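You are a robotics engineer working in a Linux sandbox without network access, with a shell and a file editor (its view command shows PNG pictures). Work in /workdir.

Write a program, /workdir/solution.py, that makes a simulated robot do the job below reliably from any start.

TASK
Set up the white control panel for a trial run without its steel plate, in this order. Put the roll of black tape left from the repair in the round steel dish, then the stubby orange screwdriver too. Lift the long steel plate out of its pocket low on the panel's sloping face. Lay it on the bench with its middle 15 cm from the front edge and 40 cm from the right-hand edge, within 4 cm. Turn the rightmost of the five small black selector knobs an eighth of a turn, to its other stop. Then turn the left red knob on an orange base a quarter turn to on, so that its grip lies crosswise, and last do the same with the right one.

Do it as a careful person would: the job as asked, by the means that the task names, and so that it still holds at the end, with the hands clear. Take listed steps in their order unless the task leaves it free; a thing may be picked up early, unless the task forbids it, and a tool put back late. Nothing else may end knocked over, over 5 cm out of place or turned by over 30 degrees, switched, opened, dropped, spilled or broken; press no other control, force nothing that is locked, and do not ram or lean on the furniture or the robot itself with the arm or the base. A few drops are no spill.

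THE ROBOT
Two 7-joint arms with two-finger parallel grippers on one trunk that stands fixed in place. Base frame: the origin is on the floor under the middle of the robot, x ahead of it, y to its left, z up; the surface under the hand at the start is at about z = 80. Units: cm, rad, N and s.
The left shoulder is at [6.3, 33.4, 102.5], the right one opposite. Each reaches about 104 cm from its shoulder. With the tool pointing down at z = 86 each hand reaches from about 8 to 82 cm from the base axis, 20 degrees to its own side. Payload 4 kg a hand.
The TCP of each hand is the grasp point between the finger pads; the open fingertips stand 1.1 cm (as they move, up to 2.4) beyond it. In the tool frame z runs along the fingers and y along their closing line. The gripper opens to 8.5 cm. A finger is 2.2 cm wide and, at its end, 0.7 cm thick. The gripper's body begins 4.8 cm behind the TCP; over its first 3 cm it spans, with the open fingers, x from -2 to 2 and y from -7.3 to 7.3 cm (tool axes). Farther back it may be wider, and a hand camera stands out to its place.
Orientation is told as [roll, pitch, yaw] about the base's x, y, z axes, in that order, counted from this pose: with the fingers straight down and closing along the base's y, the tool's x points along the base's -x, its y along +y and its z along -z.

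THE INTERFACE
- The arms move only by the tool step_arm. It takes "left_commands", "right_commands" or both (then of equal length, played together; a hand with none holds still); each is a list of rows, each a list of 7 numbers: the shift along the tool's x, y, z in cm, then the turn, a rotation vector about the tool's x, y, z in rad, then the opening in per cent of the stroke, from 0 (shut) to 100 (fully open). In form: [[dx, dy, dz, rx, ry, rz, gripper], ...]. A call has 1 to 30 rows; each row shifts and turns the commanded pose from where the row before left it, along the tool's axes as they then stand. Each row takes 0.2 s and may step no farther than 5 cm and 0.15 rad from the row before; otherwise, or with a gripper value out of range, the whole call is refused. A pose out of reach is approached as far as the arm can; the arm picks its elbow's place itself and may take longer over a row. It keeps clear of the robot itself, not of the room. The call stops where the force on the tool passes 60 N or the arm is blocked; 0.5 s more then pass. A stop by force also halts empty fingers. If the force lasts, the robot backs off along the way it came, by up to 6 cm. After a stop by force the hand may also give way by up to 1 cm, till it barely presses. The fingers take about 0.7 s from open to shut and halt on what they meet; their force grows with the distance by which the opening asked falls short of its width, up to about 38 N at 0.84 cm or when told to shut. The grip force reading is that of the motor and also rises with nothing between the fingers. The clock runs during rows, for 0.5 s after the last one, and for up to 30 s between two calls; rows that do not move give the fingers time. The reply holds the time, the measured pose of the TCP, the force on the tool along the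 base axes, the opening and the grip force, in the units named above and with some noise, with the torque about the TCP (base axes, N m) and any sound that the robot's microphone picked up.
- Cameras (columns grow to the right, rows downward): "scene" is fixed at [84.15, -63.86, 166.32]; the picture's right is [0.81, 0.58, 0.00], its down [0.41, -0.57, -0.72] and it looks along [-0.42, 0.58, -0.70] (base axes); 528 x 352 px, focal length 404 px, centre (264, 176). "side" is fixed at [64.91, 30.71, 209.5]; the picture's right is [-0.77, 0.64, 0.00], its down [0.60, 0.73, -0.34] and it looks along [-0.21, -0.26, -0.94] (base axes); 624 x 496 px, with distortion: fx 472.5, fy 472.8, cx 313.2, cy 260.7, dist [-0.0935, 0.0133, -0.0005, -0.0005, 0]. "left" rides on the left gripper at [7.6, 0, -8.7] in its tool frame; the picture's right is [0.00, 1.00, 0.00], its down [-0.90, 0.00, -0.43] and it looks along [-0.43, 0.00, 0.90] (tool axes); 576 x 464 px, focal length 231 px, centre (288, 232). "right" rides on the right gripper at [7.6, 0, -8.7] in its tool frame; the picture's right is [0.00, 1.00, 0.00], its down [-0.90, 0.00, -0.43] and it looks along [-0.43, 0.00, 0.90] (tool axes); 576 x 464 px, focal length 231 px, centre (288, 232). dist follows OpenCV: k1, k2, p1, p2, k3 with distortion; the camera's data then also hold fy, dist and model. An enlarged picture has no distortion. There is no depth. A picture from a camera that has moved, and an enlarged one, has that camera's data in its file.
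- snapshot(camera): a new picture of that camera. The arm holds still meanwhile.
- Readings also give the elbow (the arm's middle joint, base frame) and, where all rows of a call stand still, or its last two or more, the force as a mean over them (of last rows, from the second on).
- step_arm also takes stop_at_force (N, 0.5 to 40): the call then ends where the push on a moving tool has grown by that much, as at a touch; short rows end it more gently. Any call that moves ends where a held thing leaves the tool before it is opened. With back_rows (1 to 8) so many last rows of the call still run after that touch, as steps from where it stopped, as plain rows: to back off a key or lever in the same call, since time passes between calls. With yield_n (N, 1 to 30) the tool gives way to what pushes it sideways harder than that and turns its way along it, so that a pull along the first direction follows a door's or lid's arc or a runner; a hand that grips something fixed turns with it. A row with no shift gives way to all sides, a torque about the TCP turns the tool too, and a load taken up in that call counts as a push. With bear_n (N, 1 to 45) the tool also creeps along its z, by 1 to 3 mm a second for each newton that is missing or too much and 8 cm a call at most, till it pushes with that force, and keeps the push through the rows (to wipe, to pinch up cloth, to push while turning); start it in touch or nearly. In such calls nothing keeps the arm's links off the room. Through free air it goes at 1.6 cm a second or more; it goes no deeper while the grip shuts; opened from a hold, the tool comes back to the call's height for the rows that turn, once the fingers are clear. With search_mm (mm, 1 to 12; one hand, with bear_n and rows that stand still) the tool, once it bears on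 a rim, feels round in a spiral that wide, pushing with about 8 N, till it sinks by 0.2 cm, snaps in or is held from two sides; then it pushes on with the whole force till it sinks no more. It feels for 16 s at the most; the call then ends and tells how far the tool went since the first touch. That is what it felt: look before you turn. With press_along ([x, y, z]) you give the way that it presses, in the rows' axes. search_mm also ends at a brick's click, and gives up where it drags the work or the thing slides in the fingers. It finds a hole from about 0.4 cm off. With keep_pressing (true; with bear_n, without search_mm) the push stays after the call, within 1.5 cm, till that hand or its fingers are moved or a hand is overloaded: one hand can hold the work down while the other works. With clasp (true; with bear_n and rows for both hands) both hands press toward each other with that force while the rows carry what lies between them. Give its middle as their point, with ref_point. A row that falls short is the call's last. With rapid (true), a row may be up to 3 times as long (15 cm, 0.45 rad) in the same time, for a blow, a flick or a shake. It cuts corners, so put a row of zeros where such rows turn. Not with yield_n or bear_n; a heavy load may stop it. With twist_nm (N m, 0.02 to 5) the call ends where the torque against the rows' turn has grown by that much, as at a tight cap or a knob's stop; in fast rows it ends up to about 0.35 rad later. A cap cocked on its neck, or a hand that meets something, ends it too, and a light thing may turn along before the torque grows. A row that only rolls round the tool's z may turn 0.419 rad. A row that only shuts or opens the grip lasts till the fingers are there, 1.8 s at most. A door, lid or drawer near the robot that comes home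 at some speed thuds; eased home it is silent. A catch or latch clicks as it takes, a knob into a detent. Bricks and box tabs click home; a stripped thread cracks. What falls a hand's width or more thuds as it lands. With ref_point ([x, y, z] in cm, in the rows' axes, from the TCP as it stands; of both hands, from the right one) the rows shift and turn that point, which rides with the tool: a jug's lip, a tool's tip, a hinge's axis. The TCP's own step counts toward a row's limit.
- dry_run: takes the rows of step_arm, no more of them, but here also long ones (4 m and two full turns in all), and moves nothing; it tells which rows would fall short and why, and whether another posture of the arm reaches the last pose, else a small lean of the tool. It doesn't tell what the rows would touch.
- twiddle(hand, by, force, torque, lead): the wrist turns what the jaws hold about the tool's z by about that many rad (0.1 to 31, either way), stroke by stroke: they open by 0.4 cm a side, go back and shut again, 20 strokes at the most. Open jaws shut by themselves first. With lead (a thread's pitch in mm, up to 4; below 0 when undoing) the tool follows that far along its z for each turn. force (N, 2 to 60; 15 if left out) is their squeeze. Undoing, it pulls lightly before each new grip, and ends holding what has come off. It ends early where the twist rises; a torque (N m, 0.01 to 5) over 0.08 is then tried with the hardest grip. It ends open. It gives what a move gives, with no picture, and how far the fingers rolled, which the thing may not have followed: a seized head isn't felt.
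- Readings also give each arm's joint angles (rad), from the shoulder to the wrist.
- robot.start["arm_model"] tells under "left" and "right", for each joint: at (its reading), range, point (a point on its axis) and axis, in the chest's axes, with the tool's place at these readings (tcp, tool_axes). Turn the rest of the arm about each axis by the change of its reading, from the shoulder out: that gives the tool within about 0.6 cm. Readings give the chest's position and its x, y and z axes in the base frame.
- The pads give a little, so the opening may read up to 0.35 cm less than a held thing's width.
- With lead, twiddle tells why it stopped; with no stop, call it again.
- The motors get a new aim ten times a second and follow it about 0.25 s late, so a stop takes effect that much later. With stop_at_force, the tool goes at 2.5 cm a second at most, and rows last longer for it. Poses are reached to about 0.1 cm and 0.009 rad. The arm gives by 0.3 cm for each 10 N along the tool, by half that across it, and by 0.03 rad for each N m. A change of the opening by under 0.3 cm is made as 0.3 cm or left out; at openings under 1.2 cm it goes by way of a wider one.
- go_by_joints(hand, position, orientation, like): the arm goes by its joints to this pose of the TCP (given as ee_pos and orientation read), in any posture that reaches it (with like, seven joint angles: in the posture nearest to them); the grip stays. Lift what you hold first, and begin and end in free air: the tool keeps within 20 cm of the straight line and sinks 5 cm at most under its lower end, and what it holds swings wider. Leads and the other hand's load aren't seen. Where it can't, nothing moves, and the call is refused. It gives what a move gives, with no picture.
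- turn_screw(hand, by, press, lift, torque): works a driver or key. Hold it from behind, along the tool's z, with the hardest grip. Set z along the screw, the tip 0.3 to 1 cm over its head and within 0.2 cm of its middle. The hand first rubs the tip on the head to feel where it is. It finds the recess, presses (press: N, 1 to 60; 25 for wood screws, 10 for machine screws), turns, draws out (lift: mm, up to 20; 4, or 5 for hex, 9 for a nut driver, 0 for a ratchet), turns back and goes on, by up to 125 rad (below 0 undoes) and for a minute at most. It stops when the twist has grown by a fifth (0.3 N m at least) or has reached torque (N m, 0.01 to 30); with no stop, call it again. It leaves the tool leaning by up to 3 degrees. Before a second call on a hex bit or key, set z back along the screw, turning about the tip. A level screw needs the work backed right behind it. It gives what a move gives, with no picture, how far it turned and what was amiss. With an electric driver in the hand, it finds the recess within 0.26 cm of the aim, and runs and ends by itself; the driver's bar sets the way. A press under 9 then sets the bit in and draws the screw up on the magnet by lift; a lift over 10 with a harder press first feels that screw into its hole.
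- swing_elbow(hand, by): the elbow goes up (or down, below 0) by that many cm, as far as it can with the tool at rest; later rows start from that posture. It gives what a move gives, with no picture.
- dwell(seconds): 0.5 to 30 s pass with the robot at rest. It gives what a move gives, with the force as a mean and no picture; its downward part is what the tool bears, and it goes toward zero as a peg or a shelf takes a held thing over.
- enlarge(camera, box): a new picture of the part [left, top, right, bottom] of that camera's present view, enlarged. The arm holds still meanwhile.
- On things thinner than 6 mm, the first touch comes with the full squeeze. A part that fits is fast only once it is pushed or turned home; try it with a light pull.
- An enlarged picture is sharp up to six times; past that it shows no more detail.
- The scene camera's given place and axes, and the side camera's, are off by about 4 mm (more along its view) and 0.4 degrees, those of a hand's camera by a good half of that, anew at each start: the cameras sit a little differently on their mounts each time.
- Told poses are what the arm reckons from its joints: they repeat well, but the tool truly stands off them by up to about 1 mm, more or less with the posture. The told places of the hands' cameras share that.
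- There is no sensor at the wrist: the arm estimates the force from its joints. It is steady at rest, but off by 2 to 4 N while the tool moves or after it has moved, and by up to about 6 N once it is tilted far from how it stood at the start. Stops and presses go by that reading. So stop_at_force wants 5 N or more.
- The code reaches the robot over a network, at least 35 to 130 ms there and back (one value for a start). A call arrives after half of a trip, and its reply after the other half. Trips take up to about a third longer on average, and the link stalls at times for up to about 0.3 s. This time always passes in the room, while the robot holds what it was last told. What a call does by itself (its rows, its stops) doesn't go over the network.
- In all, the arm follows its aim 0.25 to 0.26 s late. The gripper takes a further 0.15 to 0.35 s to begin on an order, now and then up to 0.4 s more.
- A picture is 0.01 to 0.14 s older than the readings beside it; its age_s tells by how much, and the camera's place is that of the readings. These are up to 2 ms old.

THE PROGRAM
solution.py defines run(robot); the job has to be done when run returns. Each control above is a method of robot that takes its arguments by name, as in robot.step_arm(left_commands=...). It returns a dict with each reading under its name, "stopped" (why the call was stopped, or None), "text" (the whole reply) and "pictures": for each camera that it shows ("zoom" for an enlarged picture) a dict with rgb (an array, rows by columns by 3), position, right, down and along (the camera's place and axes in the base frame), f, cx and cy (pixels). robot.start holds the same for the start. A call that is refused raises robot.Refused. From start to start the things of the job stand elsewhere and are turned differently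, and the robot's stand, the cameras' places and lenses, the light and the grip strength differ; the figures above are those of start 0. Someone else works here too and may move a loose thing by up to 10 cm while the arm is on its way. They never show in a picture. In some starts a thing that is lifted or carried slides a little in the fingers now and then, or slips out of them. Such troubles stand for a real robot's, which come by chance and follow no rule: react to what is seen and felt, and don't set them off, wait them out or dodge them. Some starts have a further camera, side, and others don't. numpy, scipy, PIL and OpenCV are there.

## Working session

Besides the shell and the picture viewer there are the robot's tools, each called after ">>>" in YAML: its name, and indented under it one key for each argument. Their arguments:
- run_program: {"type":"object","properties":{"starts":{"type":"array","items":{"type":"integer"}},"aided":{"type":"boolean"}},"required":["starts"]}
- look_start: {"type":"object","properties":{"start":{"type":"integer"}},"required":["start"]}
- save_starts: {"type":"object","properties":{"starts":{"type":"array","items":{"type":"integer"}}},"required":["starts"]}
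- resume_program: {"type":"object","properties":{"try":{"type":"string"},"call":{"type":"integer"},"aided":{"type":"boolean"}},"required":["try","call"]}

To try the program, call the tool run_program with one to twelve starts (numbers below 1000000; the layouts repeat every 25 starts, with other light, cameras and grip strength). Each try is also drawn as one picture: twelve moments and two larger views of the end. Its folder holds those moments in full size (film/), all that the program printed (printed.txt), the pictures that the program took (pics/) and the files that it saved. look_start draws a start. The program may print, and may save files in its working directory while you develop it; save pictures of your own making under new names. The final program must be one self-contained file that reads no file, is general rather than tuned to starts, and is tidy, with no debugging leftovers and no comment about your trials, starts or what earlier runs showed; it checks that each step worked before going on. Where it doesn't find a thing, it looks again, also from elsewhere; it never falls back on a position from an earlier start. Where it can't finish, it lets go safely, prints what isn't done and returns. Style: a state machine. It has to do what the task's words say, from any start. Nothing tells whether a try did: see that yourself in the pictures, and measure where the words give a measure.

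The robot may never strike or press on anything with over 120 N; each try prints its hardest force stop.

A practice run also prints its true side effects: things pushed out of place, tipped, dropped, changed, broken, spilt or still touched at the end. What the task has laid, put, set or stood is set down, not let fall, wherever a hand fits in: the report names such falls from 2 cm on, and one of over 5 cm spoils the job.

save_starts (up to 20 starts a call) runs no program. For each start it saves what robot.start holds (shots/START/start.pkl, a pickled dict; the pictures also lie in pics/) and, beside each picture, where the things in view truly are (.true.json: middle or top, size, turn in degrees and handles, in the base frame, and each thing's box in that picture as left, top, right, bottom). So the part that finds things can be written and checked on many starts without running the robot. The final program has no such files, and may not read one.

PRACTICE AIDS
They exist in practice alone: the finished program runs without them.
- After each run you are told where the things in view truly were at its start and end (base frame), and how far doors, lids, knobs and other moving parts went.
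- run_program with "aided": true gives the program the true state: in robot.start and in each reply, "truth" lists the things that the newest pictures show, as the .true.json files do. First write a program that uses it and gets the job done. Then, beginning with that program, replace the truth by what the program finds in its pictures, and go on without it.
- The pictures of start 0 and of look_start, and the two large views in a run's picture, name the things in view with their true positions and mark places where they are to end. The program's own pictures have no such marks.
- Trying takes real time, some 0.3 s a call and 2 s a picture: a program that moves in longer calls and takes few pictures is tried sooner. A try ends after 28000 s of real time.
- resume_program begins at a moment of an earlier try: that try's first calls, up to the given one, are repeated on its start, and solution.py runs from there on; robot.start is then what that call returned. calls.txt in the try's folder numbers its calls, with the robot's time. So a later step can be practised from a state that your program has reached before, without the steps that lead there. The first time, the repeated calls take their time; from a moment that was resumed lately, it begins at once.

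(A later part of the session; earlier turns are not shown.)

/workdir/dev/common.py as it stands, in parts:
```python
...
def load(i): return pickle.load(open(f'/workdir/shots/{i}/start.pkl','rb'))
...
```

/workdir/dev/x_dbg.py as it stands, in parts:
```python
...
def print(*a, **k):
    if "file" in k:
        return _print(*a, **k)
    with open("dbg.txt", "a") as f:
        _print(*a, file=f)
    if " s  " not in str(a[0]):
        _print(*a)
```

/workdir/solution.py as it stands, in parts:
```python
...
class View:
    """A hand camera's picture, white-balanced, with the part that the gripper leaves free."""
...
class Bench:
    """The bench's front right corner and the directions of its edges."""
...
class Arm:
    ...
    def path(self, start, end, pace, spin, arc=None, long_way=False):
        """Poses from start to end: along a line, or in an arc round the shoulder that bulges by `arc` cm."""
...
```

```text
truly, at the end (base frame, cm): insulating tape middle [37.1, -24.2, 82.3], turned 142.0 degrees; steel parts dish middle [36.3, -21.4, 82.1], turned 94.0 degrees; stubby screwdriver middle [35.6, -19.9, 83.0], turned -128.0 degrees; steel armature plate middle [38.9, 5.9, 80.5], turned -90.0 degrees; bench front strip top [37.0, 22.0, 80.0], turned -90.0 degrees; fifth selector knob middle [85.0, -13.2, 105.3], turned to 45.0 degrees (shut 0.0, open 45.0); left isolator knob middle [79.0, -4.3, 100.5], turned to 90.0 degrees (shut 0.0, open 90.0); right isolator knob middle [79.1, -12.6, 100.6], turned to 90.0 degrees (shut 0.0, open 90.0); bolt middle [32.0, 84.0, 80.9], turned -20.0 degrees; wing nut middle [40.0, 83.5, 81.0], turned -40.0 degrees; nut middle [46.0, 82.0, 80.4], turned -80.0 degrees; sponge middle [55.0, 75.0, 81.6]; mains lead plug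 middle [58.3, 65.0, 82.5], turned -90.0 degrees
truly, parts that move: fifth selector knob turns from 0 (shut) to 45 (open) degrees: 0 at the start, 0 to 45 on the way, 45 at the end; left isolator knob turns from 0 (shut) to 90 (open) degrees: 0 at the start, 0 to 90 on the way, 90 at the end; right isolator knob turns from 0 (shut) to 90 (open) degrees: 0 at the start, 0 to 90 on the way, 90 at the end; bench socket knob turns from -45 (shut) to 45 (open) degrees: 45 at the start, 45 to 45 on the way, 45 at the end; supply changeover knob turns from -45 (shut) to 45 (open) degrees: -45 at the start, -45 to -45 on the way, -45 at the end; first selector knob turns from 0 (shut) to 45 (open) degrees: 0 at the start, 0 to 0 on the way, 0 at the end; second selector knob turns from 0 (shut) to 45 (open) degrees: 0 at the start, 0 to 0 on the way, 0 at the end; third selector knob turns from 0 (shut) to 45 (open) degrees: 0 at the start, 0 to 0 on the way, 0 at the end
   0.0 s  survey
   0.0 s  find tape
  17.3 s  pick tape
  28.6 s  put tape
  45.1 s  find tape
  47.7 s  find screwdriver
  52.8 s  pick screwdriver
  66.5 s  put screwdriver
  81.8 s  find screwdriver
  84.1 s  find panel
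  99.7 s  find plate
  99.7 s  lift plate
 117.3 s  put plate
 133.4 s  find plate
 135.3 s  turn selector
 155.3 s  turn left knob
 171.3 s  turn right knob
 189.4 s  review
The job is done.

start 110: the program ran to its end; ended at 224 s after 150 calls; force stops 0; side effects: none; picture: runs/017_start110/film.png
truly, at the start (base frame, cm): insulating tape middle [20.1, 6.7, 80.9], turned 130.0 degrees; steel parts dish middle [26.4, -31.5, 82.1], turned -69.0 degrees; stubby screwdriver middle [35.0, -4.1, 81.6], turned -149.0 degrees; steel armature plate middle [63.6, -10.1, 92.0], turned -90.0 degrees; bench front strip top [27.0, 17.0, 80.0], turned -90.0 degrees; fifth selector knob middle [75.0, -18.2, 105.3], turned to 0.0 degrees (shut 0.0, open 45.0); left isolator knob middle [69.0, -9.3, 100.6], turned to 0.0 degrees (shut 0.0, open 90.0); right isolator knob middle [69.1, -17.6, 100.6], turned to 0.0 degrees (shut 0.0, open 90.0); first selector knob middle [75.0, 8.6, 105.3], turned to 0.0 degrees (shut 0.0, open 45.0); second selector knob middle [75.0, 1.9, 105.3], turned to 0.0 degrees (shut 0.0, open 45.0); third selector knob middle [75.0, -4.8, 105.3], turned to 0.0 degrees (shut 0.0, open 45.0); mains lead middle [46.9, 16.6, 80.5]; fourth selector knob middle [75.0, -11.5, 105.3], turned to 0.0 degrees (shut 0.0, open 45.0); third breaker switch middle [80.2, 5.8, 109.5], turned to -0.0 degrees (shut 0.0, open 76.0); fourth breaker switch middle [80.2, 4.0, 109.5], turned to -0.0 degrees (shut 0.0, open 76.0); second breaker switch middle [80.2, 7.6, 109.5], turned to -0.0 degrees (shut 0.0, open 76.0)
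truly, at the end (base frame, cm): insulating tape middle [29.1, -32.5, 82.3], turned 130.0 degrees; steel parts dish middle [26.3, -31.5, 82.1], turned -69.0 degrees; stubby screwdriver middle [25.5, -29.3, 83.0], turned 30.0 degrees; steel armature plate middle [29.0, 1.0, 80.5], turned -91.0 degrees; bench front strip top [27.0, 17.0, 80.0], turned -90.0 degrees; fifth selector knob middle [75.0, -18.2, 105.3], turned to 45.0 degrees (shut 0.0, open 45.0); left isolator knob middle [69.0, -9.3, 100.5], turned to 90.0 degrees (shut 0.0, open 90.0); right isolator knob middle [69.1, -17.6, 100.6], turned to 90.0 degrees (shut 0.0, open 90.0); bolt middle [22.0, 79.0, 80.9], turned -20.0 degrees; wing nut middle [30.0, 78.5, 81.0], turned -40.0 degrees; nut middle [36.0, 77.0, 80.4], turned -80.0 degrees; sponge middle [45.0, 70.0, 81.6]; mains lead plug middle [48.3, 60.0, 82.5], turned -90.0 degrees; bench socket knob middle [52.0, 52.5, 83.2], turned to 45.0 degrees (shut -45.0, open 45.0); cartridge fuse middle [51.0, 76.0, 81.1], turned 0.0 degrees; cartridge fuse middle [51.0, 79.2, 81.1], turned 0.0 degrees
truly, parts that move: fifth selector knob turns from 0 (shut) to 45 (open) degrees: 0 at the start, 0 to 45 on the way, 45 at the end; left isolator knob turns from 0 (shut) to 90 (open) degrees: 0 at the start, 0 to 90 on the way, 90 at the end; right isolator knob turns from 0 (shut) to 90 (open) degrees: 0 at the start, 0 to 90 on the way, 90 at the end; first selector knob turns from 0 (shut) to 45 (open) degrees: 0 at the start, 0 to 0 on the way, 0 at the end; second selector knob turns from 0 (shut) to 45 (open) degrees: 0 at the start, 0 to 0 on the way, 0 at the end; third selector knob turns from 0 (shut) to 45 (open) degrees: 0 at the start, 0 to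 0 on the way, 0 at the end; fourth selector knob turns from 0 (shut) to 45 (open) degrees: 0 at the start, 0 to 0 on the way, 0 at the end; third breaker switch turns from 0 (shut) to 76 (open) degrees: -0 at the start, -0 to -0 on the way, -0 at the end
   0.0 s  survey
   8.1 s  find tape
  24.7 s  pick tape
  35.9 s  put tape
  49.6 s  find tape
  52.0 s  find screwdriver
  55.2 s  pick screwdriver
  66.0 s  put screwdriver
          setback: the left hand has lost what it held
  74.3 s  find screwdriver
  76.0 s  pick screwdriver
  87.8 s  put screwdriver
 102.7 s  find screwdriver
 104.9 s  find panel
 131.4 s  find plate
 131.4 s  lift plate
 147.1 s  put plate
 162.1 s  find plate
 163.7 s  turn selector
 182.4 s  turn left knob
 198.3 s  turn right knob
 214.9 s  review
The job is done.

start 111: the program ran to its end; ended at 208 s after 138 calls; force stops 0; side effects: none; picture: runs/017_start111/film.png
truly, at the start (base frame, cm): insulating tape middle [31.4, 27.5, 80.9], turned 95.0 degrees; steel parts dish middle [29.3, -8.5, 82.1], turned 170.0 degrees; stubby screwdriver middle [38.1, 5.0, 81.6], turned -175.0 degrees; steel armature plate middle [68.6, -0.1, 92.0], turned -90.0 degrees; bench front strip top [32.0, 27.0, 80.0], turned -90.0 degrees; fifth selector knob middle [80.0, -8.2, 105.3], turned to 0.0 degrees (shut 0.0, open 45.0); left isolator knob middle [74.0, 0.7, 100.6], turned to 0.0 degrees (shut 0.0, open 90.0); right isolator knob middle [74.1, -7.6, 100.6], turned to 0.0 degrees (shut 0.0, open 90.0); mains lead middle [51.9, 26.6, 80.5]
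truly, at the end (base frame, cm): insulating tape middle [26.4, -8.1, 82.3], turned 131.0 degrees; steel parts dish middle [29.3, -8.5, 82.1], turned 170.0 degrees; stubby screwdriver middle [31.1, -8.4, 83.0], turned 120.0 degrees; steel armature plate middle [34.1, 11.2, 80.5], turned -90.0 degrees; bench front strip top [32.0, 27.0, 80.0], turned -90.0 degrees; fifth selector knob middle [80.0, -8.2, 105.3], turned to 45.0 degrees (shut 0.0, open 45.0); left isolator knob middle [74.0, 0.7, 100.5], turned to 90.0 degrees (shut 0.0, open 90.0); right isolator knob middle [74.1, -7.6, 100.6], turned to 90.0 degrees (shut 0.0, open 90.0); bolt middle [27.0, 89.0, 80.9], turned -20.0 degrees; wing nut middle [35.0, 88.5, 81.0], turned -40.0 degrees; mains lead plug middle [53.3, 70.0, 82.5], turned -90.0 degrees; nut middle [41.0, 87.0, 80.4], turned -80.0 degrees; sponge middle [50.0, 80.0, 81.6]; bench socket knob middle [57.0, 62.5, 83.2], turned to 45.0 degrees (shut -45.0, open 45.0); mains lead middle [51.9, 26.6, 80.5]; mains lead connector middle [47.8, 39.4, 81.0], turned 0.0 degrees
truly, parts that move: fifth selector knob turns from 0 (shut) to 45 (open) degrees: 0 at the start, 0 to 45 on the way, 45 at the end; left isolator knob turns from 0 (shut) to 90 (open) degrees: 0 at the start, 0 to 90 on the way, 90 at the end; right isolator knob turns from 0 (shut) to 90 (open) degrees: 0 at the start, 0 to 90 on the way, 90 at the end; bench socket knob turns from -45 (shut) to 45 (open) degrees: 45 at the start, 45 to 45 on the way, 45 at the end; third selector knob turns from 0 (shut) to 45 (open) degrees: 0 at the start, 0 to 0 on the way, 0 at the end; second selector knob turns from 0 (shut) to 45 (open) degrees: 0 at the start, 0 to 0 on the way, 0 at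 the end; fourth selector knob turns from 0 (shut) to 45 (open) degrees: 0 at the start, 0 to 0 on the way, 0 at the end; first selector knob turns from 0 (shut) to 45 (open) degrees: 0 at the start, 0 to 0 on the way, 0 at the end
   0.0 s  survey
   0.0 s  find tape
  15.7 s  pick tape
          setback: the fingers are 2.2 cm apart, not on the tape
  29.7 s  find tape
  33.0 s  pick tape
  44.9 s  put tape
  60.3 s  find tape
  63.0 s  find screwdriver
  65.7 s  pick screwdriver
  77.5 s  put screwdriver
  89.6 s  find screwdriver
  92.4 s  find panel
 108.8 s  find plate
 108.8 s  lift plate
 127.0 s  put plate
 142.3 s  find plate
 144.2 s  turn selector
 163.9 s  turn left knob
 180.2 s  turn right knob
 198.8 s  review
The job is done.
```

```bash
cd /workdir && for s in 100 105 111 108 110; do echo "== $s"; ls runs/017_start$s/pics | head -20 | tr '\n' ' '; echo; done; sed -n 1,30p runs/017_start111/calls.txt | cut -c1-170
```

```text
== 100
000_left.json 000_left.png 000_right.json 000_right.png 000_scene.json 000_scene.png 000_side.json 000_side.png 001_right.json 001_right.png 002_left.json 002_left.png 009_right.json 009_right.png 013_right.json 013_right.png 023_right.json 023_right.png 033_right.json 033_right.png 
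== 105
000_left.json 000_left.png 000_right.json 000_right.png 000_scene.json 000_scene.png 000_side.json 000_side.png 001_right.json 001_right.png 002_left.json 002_left.png 008_right.json 008_right.png 015_left.json 015_left.png 018_left.json 018_left.png 028_left.json 028_left.png 
== 111
000_left.json 000_left.png 000_right.json 000_right.png 000_scene.json 000_scene.png 000_side.json 000_side.png 001_right.json 001_right.png 002_left.json 002_left.png 009_right.json 009_right.png 012_right.json 012_right.png 024_right.json 024_right.png 028_right.json 028_right.png 
== 108
000_left.json 000_left.png 000_right.json 000_right.png 000_scene.json 000_scene.png 000_side.json 000_side.png 001_right.json 001_right.png 002_left.json 002_left.png 009_right.json 009_right.png 013_right.json 013_right.png 023_right.json 023_right.png 033_right.json 033_right.png 
== 110
000_left.json 000_left.png 000_right.json 000_right.png 000_scene.json 000_scene.png 000_side.json 000_side.png 001_right.json 001_right.png 002_left.json 002_left.png 008_right.json 008_right.png 015_left.json 015_left.png 018_left.json 018_left.png 027_left.json 027_left.png 
1 0.1 s snapshot
2 0.9 s snapshot
3 7.2 s dry_run
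4 11.8 s step_arm
5 11.9 s dry_run
6 15.7 s step_arm
7 15.8 s snapshot
8 16.8 s dry_run
9 18.0 s step_arm
10 18.1 s snapshot
11 20.4 s step_arm
12 23.2 s step_arm
13 25.0 s step_arm
14 27.1 s step_arm
15 29.7 s step_arm
16 30.5 s step_arm
17 31.4 s step_arm
18 31.5 s dry_run
19 33.0 s step_arm
20 33.1 s snapshot
21 34.3 s dry_run
22 35.7 s step_arm
23 35.8 s snapshot
24 38.1 s step_arm
25 40.9 s step_arm
26 42.8 s step_arm
27 44.9 s step_arm
28 45.7 s dry_run
29 51.7 s step_arm
30 51.8 s snapshot
```

View /workdir/runs/017_start111/film.png

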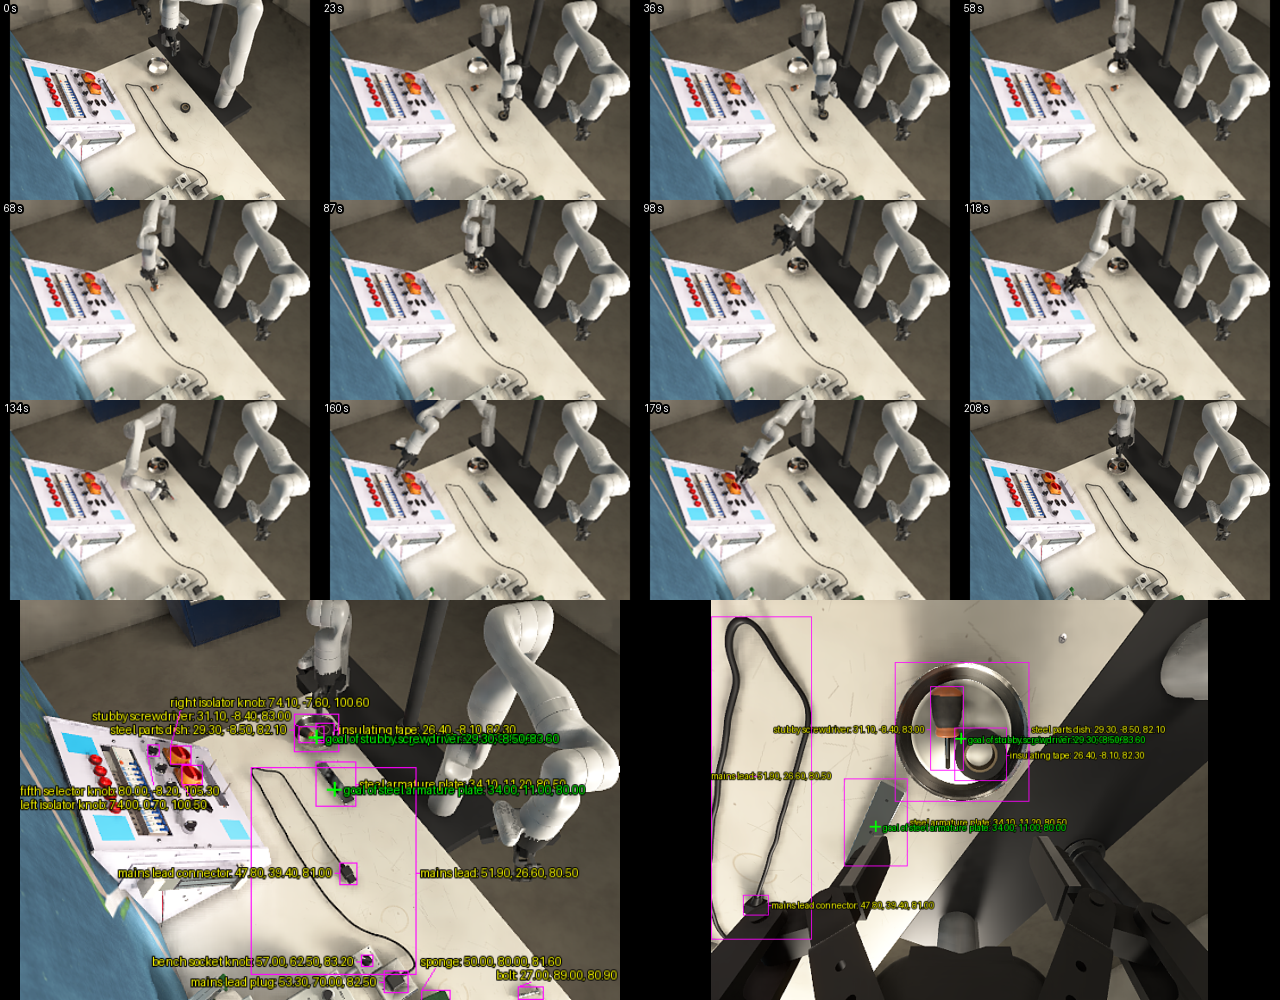

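```bash
cd /workdir && cat > dev/t_moved.py <<'E'
import sys, json, glob, numpy as np
from PIL import Image
sys.path.insert(0,'/workdir')
import solution as S
for run, finder, corner in (("017_start111", S.find_tape, (19,-29)), ("017_start100", S.find_driver, (14,-44)), ("017_start105", S.find_driver, (14,-39))):
    bench = S.Bench(np.array([*corner, 80.]), 0.0)
    print(run)
    for f in sorted(glob.glob(f"runs/{run}/pics/*.json"))[4:16]:
        d = json.load(open(f)); 
        if 'left' not in f and 'right' not in f: continue
        d['rgb'] = np.array(Image.open(f[:-5]+'.png').convert('RGB'))
        v = S.View(d, 6.0)
        near = np.array([d['position'][0], d['position'][1], 80.])
        s = finder(v, bench, near, 20)
        print('  ', f.split('/')[-1], np.round(d['position'],1), None if s is None else (s.place.round(1), round(s.score,2), round(np.degrees(s.yaw))))
E
python3 dev/t_moved.py
```

```text
017_start111
   001_right.json [ 27.2 -14.3 128.7] None
   002_left.json [ 27.8  12.7 128.7] (array([31.2, 27.2, 80. ]), 0.28, 0)
   009_right.json [ 28.4  28.7 107.5] (array([31.5, 27.5, 80. ]), 0.36, 0)
   012_right.json [27.1 30.  99.6] (array([31.6, 27.5, 80. ]), 0.39, 0)
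   024_right.json [ 29.   29.  107.8] (array([35.4, 31. , 80. ]), 0.38, 0)
   028_right.json [30.8 33.1 99.8] (array([35.3, 30.9, 80. ]), 0.38, 0)
   037_right.json [27.8 -8.4 97.4] (array([39. , -8.4, 80. ]), 0.38, 0)
   047_right.json [ 23.2  -8.  107.7] (array([26.8, -8.1, 80. ]), 0.26, 0)
   050_right.json [ 37.6   5.5 107.6] None
   054_right.json [35.6  4.9 99.6] None
   063_right.json [28.5 -6.8 97.8] (array([26.1, -8.5, 80. ]), 0.24, 0)
   073_right.json [ 30.8  -8.1 107.7] (array([25.9, -8.2, 80. ]), 0.34, 0)
017_start100
   001_right.json [ 23.8 -20.8 132. ] None
   002_left.json [ 29.7   4.2 134.2] (array([33.7,  9.2, 80. ]), np.float64(0.6), -5)
   009_right.json [ 13.1  22.6 107.7] None
   013_right.json [11.4 22.4 99.6] None
   023_right.json [ 28.5 -27.7  99.1] None
   033_right.json [ 23.3 -25.3 107.7] None
   040_left.json [ 36.    7.7 107.5] (array([33.6,  9.1, 80. ]), np.float64(0.83), -5)
   043_left.json [38.4  8.6 99.4] (array([33.8,  9. , 80. ]), np.float64(0.8), -6)
   054_left.json [ 36.9   9.1 107.5] (array([33.3, 19.1, 80. ]), np.float64(0.63), 16)
   057_left.json [38.  20.8 99.6] (array([33.4, 19.5, 80. ]), np.float64(0.81), 14)
   067_left.json [ 29.6 -28.4  97.8] (array([ 18. , -36.1,  80. ]), np.float64(0.36), 27)
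   077_left.json [ 34.2 -29.  107.7] (array([ 30.7, -29.1,  80. ]), np.float64(0.61), 30)
017_start105
   001_right.json [ 30.  -26.5 128.7] None
   002_left.json [ 29.7   5.6 131.5] (array([25.4,  8.4, 80. ]), np.float64(0.63), 31)
   008_right.json [ 27.3 -22.5 120.6] None
   015_left.json [ 39.3  22.7 107.7] (array([26.1,  9.1, 80. ]), np.float64(0.66), 29)
   018_left.json [41.4 21.5 99.6] (array([26.1,  9. , 80. ]), np.float64(0.66), 29)
   028_left.json [ 24.7 -22.9  97.6] None
   039_left.json [ 22.6 -22.5 107.5] None
   042_left.json [ 28.2   6.7 107.5] (array([25.8,  8.7, 80. ]), np.float64(0.7), 31)
   046_left.json [30.2 11.2 99.6] (array([25.7,  8.9, 80. ]), np.float64(0.67), 31)
   057_left.json [ 28.4  10.4 107.6] (array([34.7,  9.9, 80. ]), np.float64(0.61), 3)
   060_left.json [39.9 10.  99.5] (array([34.9,  9.9, 80. ]), np.float64(0.69), 4)
   069_left.json [ 24.6 -21.   97.7] (array([ 11.9, -28.2,  80. ]), np.float64(0.41), 31)
```

>>> run_program:
  starts: [112,113,114,115,116,117,118,119,120,121,122,123]

```text
start 112: the program ran to its end; ended at 230 s after 152 calls; force stops 0; side effects: none; picture: runs/018_start112/film.png
truly, at the start (base frame, cm): insulating tape middle [30.2, 25.3, 80.9], turned -92.0 degrees; steel parts dish middle [33.4, -14.7, 82.1], turned 147.0 degrees; stubby screwdriver middle [42.0, 5.3, 81.6], turned -70.0 degrees; steel armature plate middle [73.6, -5.1, 92.0], turned -90.0 degrees; bench front strip top [37.0, 22.0, 80.0], turned -90.0 degrees; fifth selector knob middle [85.0, -13.2, 105.3], turned to 0.0 degrees (shut 0.0, open 45.0); left isolator knob middle [79.0, -4.3, 100.6], turned to 0.0 degrees (shut 0.0, open 90.0); right isolator knob middle [79.1, -12.6, 100.6], turned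 to 0.0 degrees (shut 0.0, open 90.0)
truly, at the end (base frame, cm): insulating tape middle [36.3, -15.1, 82.3], turned -116.0 degrees; steel parts dish middle [33.4, -14.7, 82.1], turned 148.0 degrees; stubby screwdriver middle [31.3, -14.6, 83.0], turned -74.0 degrees; steel armature plate middle [38.9, 6.4, 80.5], turned -90.0 degrees; bench front strip top [37.0, 22.0, 80.0], turned -90.0 degrees; fifth selector knob middle [85.0, -13.2, 105.3], turned to 45.0 degrees (shut 0.0, open 45.0); left isolator knob middle [79.0, -4.3, 100.5], turned to 90.0 degrees (shut 0.0, open 90.0); right isolator knob middle [79.1, -12.6, 100.6], turned to 90.0 degrees (shut 0.0, open 90.0); bolt middle [32.0, 84.0, 80.9], turned -20.0 degrees; wing nut middle [40.0, 83.5, 81.0], turned -40.0 degrees; nut middle [46.0, 82.0, 80.4], turned -80.0 degrees; sponge middle [55.0, 75.0, 81.6]; mains lead plug middle [58.3, 65.0, 82.5], turned -90.0 degrees
truly, parts that move: fifth selector knob turns from 0 (shut) to 45 (open) degrees: 0 at the start, 0 to 45 on the way, 45 at the end; left isolator knob turns from 0 (shut) to 90 (open) degrees: 0 at the start, 0 to 90 on the way, 90 at the end; right isolator knob turns from 0 (shut) to 90 (open) degrees: 0 at the start, 0 to 90 on the way, 90 at the end; bench socket knob turns from -45 (shut) to 45 (open) degrees: 45 at the start, 45 to 45 on the way, 45 at the end; supply changeover knob turns from -45 (shut) to 45 (open) degrees: -45 at the start, -45 to -45 on the way, -45 at the end; second selector knob turns from 0 (shut) to 45 (open) degrees: 0 at the start, 0 to 0 on the way, 0 at the end; third selector knob turns from 0 (shut) to 45 (open) degrees: 0 at the start, 0 to 0 on the way, 0 at the end; first selector knob turns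 from 0 (shut) to 45 (open) degrees: 0 at the start, 0 to 0 on the way, 0 at the end
   0.0 s  survey
   0.0 s  find tape
  15.2 s  pick tape
  26.5 s  put tape
          setback: the right hand has lost what it held
  32.4 s  find tape
  34.3 s  pick tape
          setback: the fingers are 0.0 cm apart, not on the tape
  48.4 s  find tape
  52.1 s  pick tape
  63.5 s  put tape
  78.6 s  find tape
  81.3 s  find screwdriver
  84.3 s  pick screwdriver
  96.1 s  put screwdriver
 109.7 s  find screwdriver
 112.2 s  find panel
 129.4 s  find plate
 129.4 s  lift plate
 146.5 s  put plate
 163.6 s  find plate
 165.6 s  turn selector
 186.4 s  turn left knob
 203.1 s  turn right knob
 221.3 s  review
The job is done.

start 113: the program ran to its end; ended at 199 s after 129 calls; force stops 0; side effects: none; picture: runs/018_start113/film.png
truly, at the start (base frame, cm): insulating tape middle [39.7, 31.9, 80.9], turned -132.0 degrees; steel parts dish middle [26.4, -20.5, 82.1], turned 89.0 degrees; stubby screwdriver middle [32.0, 22.1, 81.6], turned 29.0 degrees; steel armature plate middle [68.6, -0.1, 92.0], turned -90.0 degrees; bench front strip top [32.0, 27.0, 80.0], turned -90.0 degrees; fifth selector knob middle [80.0, -8.2, 105.3], turned to 0.0 degrees (shut 0.0, open 45.0); left isolator knob middle [74.0, 0.7, 100.6], turned to 0.0 degrees (shut 0.0, open 90.0); right isolator knob middle [74.1, -7.6, 100.6], turned to 0.0 degrees (shut 0.0, open 90.0)
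truly, at the end (base frame, cm): insulating tape middle [26.0, -23.3, 82.3], turned -123.0 degrees; steel parts dish middle [26.4, -20.5, 82.1], turned 89.0 degrees; stubby screwdriver middle [26.2, -18.5, 83.0], turned -157.0 degrees; steel armature plate middle [33.7, 11.7, 80.5], turned -90.0 degrees; bench front strip top [32.0, 27.0, 80.0], turned -90.0 degrees; fifth selector knob middle [80.0, -8.2, 105.3], turned to 45.0 degrees (shut 0.0, open 45.0); left isolator knob middle [74.0, 0.7, 100.5], turned to 90.0 degrees (shut 0.0, open 90.0); right isolator knob middle [74.1, -7.6, 100.6], turned to 90.0 degrees (shut 0.0, open 90.0); bolt middle [27.0, 89.0, 80.9], turned -20.0 degrees; wing nut middle [35.0, 88.5, 81.0], turned -40.0 degrees; mains lead plug middle [53.3, 70.0, 82.5], turned -90.0 degrees; nut middle [41.0, 87.0, 80.4], turned -80.0 degrees; sponge middle [50.0, 80.0, 81.6]; bench socket knob middle [57.0, 62.5, 83.2], turned to 45.0 degrees (shut -45.0, open 45.0); mains lead connector middle [47.8, 39.4, 81.0], turned 0.0 degrees
truly, parts that move: fifth selector knob turns from 0 (shut) to 45 (open) degrees: 0 at the start, 0 to 45 on the way, 45 at the end; left isolator knob turns from 0 (shut) to 90 (open) degrees: 0 at the start, 0 to 90 on the way, 90 at the end; right isolator knob turns from 0 (shut) to 90 (open) degrees: 0 at the start, 0 to 90 on the way, 90 at the end; bench socket knob turns from -45 (shut) to 45 (open) degrees: 45 at the start, 45 to 45 on the way, 45 at the end; fuse test button slides from 0 (shut) to 4 (open) mm: -0 at the start, -0 to -0 on the way, -0 at the end; first selector knob turns from 0 (shut) to 45 (open) degrees: 0 at the start, 0 to 0 on the way, 0 at the end; fourth selector knob turns from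 0 (shut) to 45 (open) degrees: 0 at the start, 0 to 0 on the way, 0 at the end; third selector knob turns from 0 (shut) to 45 (open) degrees: 0 at the start, 0 to 0 on the way, 0 at the end
   0.0 s  survey
   0.0 s  find tape
  14.2 s  pick tape
  24.9 s  put tape
  39.5 s  find tape
  41.9 s  find screwdriver
  46.1 s  pick screwdriver
  56.7 s  put screwdriver
  72.3 s  find screwdriver
  74.6 s  find panel
 101.0 s  find plate
 101.0 s  lift plate
 118.4 s  put plate
 135.0 s  find plate
 136.8 s  turn selector
 155.8 s  turn left knob
 172.5 s  turn right knob
 190.3 s  review
The job is done.

start 114: the program ran to its end; ended at 204 s after 135 calls; force stops 0; side effects: none; picture: runs/018_start114/film.png
truly, at the start (base frame, cm): insulating tape middle [33.2, 7.3, 80.9], turned -26.0 degrees; steel parts dish middle [27.5, -25.7, 82.1], turned 53.0 degrees; stubby screwdriver middle [35.5, -9.6, 81.6], turned -148.0 degrees; steel armature plate middle [63.6, -15.1, 92.0], turned -90.0 degrees; bench front strip top [27.0, 12.0, 80.0], turned -90.0 degrees; fifth selector knob middle [75.0, -23.2, 105.3], turned to 0.0 degrees (shut 0.0, open 45.0); left isolator knob middle [69.0, -14.3, 100.6], turned to 0.0 degrees (shut 0.0, open 90.0); right isolator knob middle [69.1, -22.6, 100.6], turned to 0.0 degrees (shut 0.0, open 90.0); first selector knob middle [75.0, 3.6, 105.3], turned to 0.0 degrees (shut 0.0, open 45.0); mains lead middle [46.9, 11.6, 80.5]; second selector knob middle [75.0, -3.1, 105.3], turned to 0.0 degrees (shut 0.0, open 45.0); fourth selector knob middle [75.0, -16.5, 105.3], turned to 0.0 degrees (shut 0.0, open 45.0); third selector knob middle [75.0, -9.8, 105.3], turned to 0.0 degrees (shut 0.0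, open 45.0); mains lead connector middle [42.8, 24.4, 81.0], turned 0.0 degrees; first breaker switch middle [80.2, 4.4, 109.5], turned to -0.0 degrees (shut 0.0, open 76.0); second breaker switch middle [80.2, 2.6, 109.5], turned to -0.0 degrees (shut 0.0, open 76.0)
truly, at the end (base frame, cm): insulating tape middle [30.3, -26.2, 82.3], turned -15.0 degrees; steel parts dish middle [27.5, -25.7, 82.1], turned 53.0 degrees; stubby screwdriver middle [26.2, -24.1, 83.0], turned 41.0 degrees; steel armature plate middle [29.1, -4.1, 80.5], turned -90.0 degrees; bench front strip top [27.0, 12.0, 80.0], turned -90.0 degrees; fifth selector knob middle [75.0, -23.2, 105.3], turned to 45.0 degrees (shut 0.0, open 45.0); left isolator knob middle [69.0, -14.3, 100.5], turned to 90.0 degrees (shut 0.0, open 90.0); right isolator knob middle [69.1, -22.6, 100.6], turned to 90.0 degrees (shut 0.0, open 90.0); bolt middle [22.0, 74.0, 80.9], turned -20.0 degrees; wing nut middle [30.0, 73.5, 81.0], turned -40.0 degrees; nut middle [36.0, 72.0, 80.4], turned -80.0 degrees; sponge middle [45.0, 65.0, 81.6]; mains lead plug middle [48.3, 55.0, 82.5], turned -90.0 degrees; cartridge fuse middle [51.0, 71.0, 81.1], turned 0.0 degrees; duster cloth middle [27.2, 91.8, 80.1], its own corners [[15.4, 102.5, 80.1], [16.4, 80.7, 80.2], [38.4, 81.6, 80.2], [37.4, 103.3, 80.1]], 100% lying open; cartridge fuse middle [51.0, 74.2, 81.1], turned 0.0 degrees
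truly, parts that move: fifth selector knob turns from 0 (shut) to 45 (open) degrees: 0 at the start, -0.3 to 45 on the way, 45 at the end; left isolator knob turns from 0 (shut) to 90 (open) degrees: 0 at the start, 0 to 90 on the way, 90 at the end; right isolator knob turns from 0 (shut) to 90 (open) degrees: 0 at the start, 0 to 90 on the way, 90 at the end; first selector knob turns from 0 (shut) to 45 (open) degrees: 0 at the start, 0 to 0 on the way, 0 at the end; second selector knob turns from 0 (shut) to 45 (open) degrees: 0 at the start, 0 to 0 on the way, 0 at the end; fourth selector knob turns from 0 (shut) to 45 (open) degrees: 0 at the start, 0 to 0 on the way, 0 at the end; third selector knob turns from 0 (shut) to 45 (open) degrees: 0 at the start, 0 to 0 on the way, 0 at the end; first breaker switch turns from 0 (shut) to 76 (open) degrees: -0 at the start, -0 to -0 on the way, -0 at the end
   0.0 s  survey
   7.6 s  find tape
  22.3 s  pick tape
  33.4 s  put tape
  47.0 s  find tape
  49.4 s  find screwdriver
  51.9 s  pick screwdriver
  63.4 s  put screwdriver
  78.9 s  find screwdriver
  81.2 s  find panel
 108.9 s  find plate
 108.9 s  lift plate
 125.1 s  put plate
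 140.9 s  find plate
 142.9 s  turn selector
 161.6 s  turn left knob
 177.8 s  turn right knob
 195.8 s  review
The job is done.

start 115: the program ran to its end; ended at 187 s after 126 calls; force stops 0; side effects: none; picture: runs/018_start115/film.png
truly, at the start (base frame, cm): insulating tape middle [28.4, 17.8, 80.9], turned 11.0 degrees; steel parts dish middle [35.2, -25.6, 82.1], turned -67.0 degrees; stubby screwdriver middle [39.8, -0.3, 81.6], turned -63.0 degrees; steel armature plate middle [73.6, -15.1, 92.0], turned -90.0 degrees; bench front strip top [37.0, 12.0, 80.0], turned -90.0 degrees; fifth selector knob middle [85.0, -23.2, 105.3], turned to 0.0 degrees (shut 0.0, open 45.0); left isolator knob middle [79.0, -14.3, 100.6], turned to 0.0 degrees (shut 0.0, open 90.0); right isolator knob middle [79.1, -22.6, 100.6], turned to 0.0 degrees (shut 0.0, open 90.0)
truly, at the end (base frame, cm): insulating tape middle [38.0, -26.9, 82.3], turned -16.0 degrees; steel parts dish middle [35.2, -25.6, 82.1], turned -67.0 degrees; stubby screwdriver middle [33.4, -25.8, 83.0], turned -81.0 degrees; steel armature plate middle [38.5, -3.5, 80.5], turned -89.0 degrees; bench front strip top [37.0, 12.0, 80.0], turned -90.0 degrees; fifth selector knob middle [85.0, -23.2, 105.3], turned to 45.0 degrees (shut 0.0, open 45.0); left isolator knob middle [79.0, -14.3, 100.5], turned to 90.0 degrees (shut 0.0, open 90.0); right isolator knob middle [79.1, -22.6, 100.6], turned to 90.0 degrees (shut 0.0, open 90.0); bolt middle [32.0, 74.0, 80.9], turned -20.0 degrees; wing nut middle [40.0, 73.5, 81.0], turned -40.0 degrees; nut middle [46.0, 72.0, 80.4], turned -80.0 degrees; sponge middle [55.0, 65.0, 81.6]; duster cloth middle [37.2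, 91.8, 80.1], its own corners [[25.4, 102.5, 80.1], [26.4, 80.7, 80.2], [48.4, 81.6, 80.2], [47.4, 103.3, 80.1]], 100% lying open; mains lead plug middle [58.3, 55.0, 82.5], turned -90.0 degrees; mains lead middle [56.9, 11.6, 80.5]
truly, parts that move: fifth selector knob turns from 0 (shut) to 45 (open) degrees: 0 at the start, 0 to 45 on the way, 45 at the end; left isolator knob turns from 0 (shut) to 90 (open) degrees: 0 at the start, 0 to 90 on the way, 90 at the end; right isolator knob turns from 0 (shut) to 90 (open) degrees: 0 at the start, 0 to 90 on the way, 90 at the end; bench socket knob turns from -45 (shut) to 45 (open) degrees: 45 at the start, 45 to 45 on the way, 45 at the end; supply changeover knob turns from -45 (shut) to 45 (open) degrees: -45 at the start, -45 to -45 on the way, -45 at the end; second selector knob turns from 0 (shut) to 45 (open) degrees: 0 at the start, 0 to 0 on the way, 0 at the end; fourth selector knob turns from 0 (shut) to 45 (open) degrees: 0 at the start, 0 to 0 on the way, 0 at the end; third selector knob turns from 0 (shut) to 45 (open) degrees: 0 at the start, 0 to 0 on the way, 0 at the end
   0.0 s  survey
   0.0 s  find tape
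  15.4 s  pick tape
  26.4 s  put tape
  42.1 s  find tape
  44.6 s  find screwdriver
  47.9 s  pick screwdriver
  58.1 s  put screwdriver
  71.8 s  find screwdriver
  74.1 s  find panel
  88.9 s  find plate
  88.9 s  lift plate
 105.9 s  put plate
 121.8 s  find plate
 123.9 s  turn selector
 145.0 s  turn left knob
 161.7 s  turn right knob
 178.6 s  review
The job is done.

start 116: the program ran to its end; ended at 196 s after 130 calls; force stops 0; side effects: none; picture: runs/018_start116/film.png
truly, at the start (base frame, cm): insulating tape middle [28.1, 16.6, 80.9], turned 133.0 degrees; steel parts dish middle [26.0, -28.2, 82.1], turned -91.0 degrees; stubby screwdriver middle [37.2, 6.7, 81.6], turned 70.0 degrees; steel armature plate middle [68.6, -15.1, 92.0], turned -90.0 degrees; bench front strip top [32.0, 12.0, 80.0], turned -90.0 degrees; fifth selector knob middle [80.0, -23.2, 105.3], turned to 0.0 degrees (shut 0.0, open 45.0); left isolator knob middle [74.0, -14.3, 100.6], turned to 0.0 degrees (shut 0.0, open 90.0); right isolator knob middle [74.1, -22.6, 100.6], turned to 0.0 degrees (shut 0.0, open 90.0); mains lead middle [51.9, 11.6, 80.5]; mains lead connector middle [47.8, 24.4, 81.0], turned 0.0 degrees
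truly, at the end (base frame, cm): insulating tape middle [29.0, -27.6, 82.3], turned 124.0 degrees; steel parts dish middle [26.0, -28.2, 82.1], turned -91.0 degrees; stubby screwdriver middle [24.3, -28.3, 83.0], turned 63.0 degrees; steel armature plate middle [33.6, -3.8, 80.5], turned -89.0 degrees; bench front strip top [32.0, 12.0, 80.0], turned -90.0 degrees; fifth selector knob middle [80.0, -23.2, 105.3], turned to 45.0 degrees (shut 0.0, open 45.0); left isolator knob middle [74.0, -14.3, 100.5], turned to 90.0 degrees (shut 0.0, open 90.0); right isolator knob middle [74.1, -22.6, 100.6], turned to 90.0 degrees (shut 0.0, open 90.0); bolt middle [27.0, 74.0, 80.9], turned -20.0 degrees; wing nut middle [35.0, 73.5, 81.0], turned -40.0 degrees; nut middle [41.0, 72.0, 80.4], turned -80.0 degrees; sponge middle [50.0, 65.0, 81.6]; mains lead plug middle [53.3, 55.0, 82.5], turned -90.0 degrees; duster cloth middle [32.2, 91.8, 80.1], its own corners [[20.4, 102.5, 80.1], [21.4, 80.7, 80.2], [43.3, 81.6, 80.2], [42.4, 103.3, 80.1]], 100% lying open; cartridge fuse middle [56.0, 71.0, 81.1], turned 0.0 degrees; cartridge fuse middle [56.0, 74.2, 81.1], turned 0.0 degrees
truly, parts that move: fifth selector knob turns from 0 (shut) to 45 (open) degrees: 0 at the start, -0.4 to 45 on the way, 45 at the end; left isolator knob turns from 0 (shut) to 90 (open) degrees: 0 at the start, 0 to 90 on the way, 90 at the end; right isolator knob turns from 0 (shut) to 90 (open) degrees: 0 at the start, 0 to 90 on the way, 90 at the end; bench socket knob turns from -45 (shut) to 45 (open) degrees: 45 at the start, 45 to 45 on the way, 45 at the end; supply changeover knob turns from -45 (shut) to 45 (open) degrees: -45 at the start, -45 to -45 on the way, -45 at the end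; first selector knob turns from 0 (shut) to 45 (open) degrees: 0 at the start, 0 to 0 on the way, 0 at the end; second selector knob turns from 0 (shut) to 45 (open) degrees: 0 at the start, 0 to 0 on the way, 0 at the end; third selector knob turns from 0 (shut) to 45 (open) degrees: 0 at the start, 0 to 0 on the way, 0 at the end
   0.0 s  survey
   0.0 s  find tape
  13.5 s  pick tape
  24.5 s  put tape
  39.7 s  find tape
  42.2 s  find screwdriver
  45.6 s  pick screwdriver
  56.6 s  put screwdriver
  70.1 s  find screwdriver
  72.3 s  find panel
  99.0 s  find plate
  99.0 s  lift plate
 115.7 s  put plate
 132.8 s  find plate
 134.3 s  turn selector
 153.8 s  turn left knob
 169.8 s  turn right knob
 187.8 s  review
The job is done.

start 117: the program ran to its end; ended at 197 s after 130 calls; force stops 0; side effects: none; picture: runs/018_start117/film.png
truly, at the start (base frame, cm): insulating tape middle [20.6, 8.0, 80.9], turned -21.0 degrees; steel parts dish middle [26.2, -34.7, 82.1], turned 7.0 degrees; stubby screwdriver middle [32.7, 3.4, 81.6], turned 144.0 degrees; steel armature plate middle [63.6, -15.1, 92.0], turned -90.0 degrees; bench front strip top [27.0, 12.0, 80.0], turned -90.0 degrees; fifth selector knob middle [75.0, -23.2, 105.3], turned to 0.0 degrees (shut 0.0, open 45.0); left isolator knob middle [69.0, -14.3, 100.6], turned to 0.0 degrees (shut 0.0, open 90.0); right isolator knob middle [69.1, -22.6, 100.6], turned to 0.0 degrees (shut 0.0, open 90.0); first selector knob middle [75.0, 3.6, 105.3], turned to 0.0 degrees (shut 0.0, open 45.0); second selector knob middle [75.0, -3.1, 105.3], turned to 0.0 degrees (shut 0.0, open 45.0); third selector knob middle [75.0, -9.8, 105.3], turned to 0.0 degrees (shut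 0.0, open 45.0); mains lead middle [46.9, 11.6, 80.5]; second breaker switch middle [80.2, 2.6, 109.5], turned to -0.0 degrees (shut 0.0, open 76.0); first breaker switch middle [80.2, 4.4, 109.5], turned to -0.0 degrees (shut 0.0, open 76.0); third breaker switch middle [80.2, 0.8, 109.5], turned to -0.0 degrees (shut 0.0, open 76.0); fourth breaker switch middle [80.2, -1.0, 109.5], turned to -0.0 degrees (shut 0.0, open 76.0)
truly, at the end (base frame, cm): insulating tape middle [25.5, -37.5, 82.3], turned 41.0 degrees; steel parts dish middle [26.2, -34.6, 82.1], turned 8.0 degrees; stubby screwdriver middle [24.6, -33.2, 83.0], turned -147.0 degrees; steel armature plate middle [28.6, -3.7, 80.5], turned -90.0 degrees; bench front strip top [27.0, 12.0, 80.0], turned -90.0 degrees; fifth selector knob middle [75.0, -23.2, 105.3], turned to 45.0 degrees (shut 0.0, open 45.0); left isolator knob middle [69.0, -14.3, 100.5], turned to 90.0 degrees (shut 0.0, open 90.0); right isolator knob middle [69.1, -22.6, 100.6], turned to 90.0 degrees (shut 0.0, open 90.0); bolt middle [22.0, 74.0, 80.9], turned -20.0 degrees; wing nut middle [30.0, 73.5, 81.0], turned -40.0 degrees; nut middle [36.0, 72.0, 80.4], turned -80.0 degrees; sponge middle [45.0, 65.0, 81.6]; mains lead plug middle [48.3, 55.0, 82.5], turned -90.0 degrees; cartridge fuse middle [51.0, 71.0, 81.1], turned 0.0 degrees; cartridge fuse middle [51.0, 74.2, 81.1], turned 0.0 degrees; duster cloth middle [27.2, 91.8, 80.1], its own corners [[15.4, 102.5, 80.1], [16.4, 80.7, 80.2], [38.4, 81.6, 80.2], [37.4, 103.3, 80.1]], 100% lying open
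truly, parts that move: fifth selector knob turns from 0 (shut) to 45 (open) degrees: 0 at the start, 0 to 45 on the way, 45 at the end; left isolator knob turns from 0 (shut) to 90 (open) degrees: 0 at the start, 0 to 90 on the way, 90 at the end; right isolator knob turns from 0 (shut) to 90 (open) degrees: 0 at the start, 0 to 90 on the way, 90 at the end; first selector knob turns from 0 (shut) to 45 (open) degrees: 0 at the start, 0 to 0 on the way, 0 at the end; second selector knob turns from 0 (shut) to 45 (open) degrees: 0 at the start, 0 to 0 on the way, 0 at the end; third selector knob turns from 0 (shut) to 45 (open) degrees: 0 at the start, 0 to 0 on the way, 0 at the end; second breaker switch turns from 0 (shut) to 76 (open) degrees: -0 at the start, -0 to -0 on the way, -0 at the end; first breaker switch turns from 0 (shut) to 76 (open) degrees: -0 at the start, -0 to -0 on the way, -0 at the end
   0.0 s  survey
   0.0 s  find tape
  13.2 s  pick tape
  24.2 s  put tape
  38.3 s  find tape
  40.7 s  find screwdriver
  44.8 s  pick screwdriver
  57.5 s  put screwdriver
  73.0 s  find screwdriver
  75.5 s  find panel
 102.2 s  find plate
 102.2 s  lift plate
 117.9 s  put plate
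 133.7 s  find plate
 135.2 s  turn selector
 154.4 s  turn left knob
 170.7 s  turn right knob
 188.2 s  review
The job is done.

start 118: the program ran to its end; ended at 186 s after 133 calls; force stops 0; side effects: none; picture: runs/018_start118/film.png
truly, at the start (base frame, cm): insulating tape middle [30.2, 19.5, 80.9], turned 137.0 degrees; steel parts dish middle [35.6, -33.3, 82.1], turned 7.0 degrees; stubby screwdriver middle [36.6, -0.4, 81.6], turned -140.0 degrees; steel armature plate middle [68.6, -20.1, 92.0], turned -90.0 degrees; bench front strip top [32.0, 7.0, 80.0], turned -90.0 degrees; fifth selector knob middle [80.0, -28.2, 105.3], turned to 0.0 degrees (shut 0.0, open 45.0); left isolator knob middle [74.0, -19.3, 100.6], turned to 0.0 degrees (shut 0.0, open 90.0); right isolator knob middle [74.1, -27.6, 100.6], turned to 0.0 degrees (shut 0.0, open 90.0); mains lead middle [51.9, 6.6, 80.5]; mains lead connector middle [47.8, 19.4, 81.0], turned 0.0 degrees
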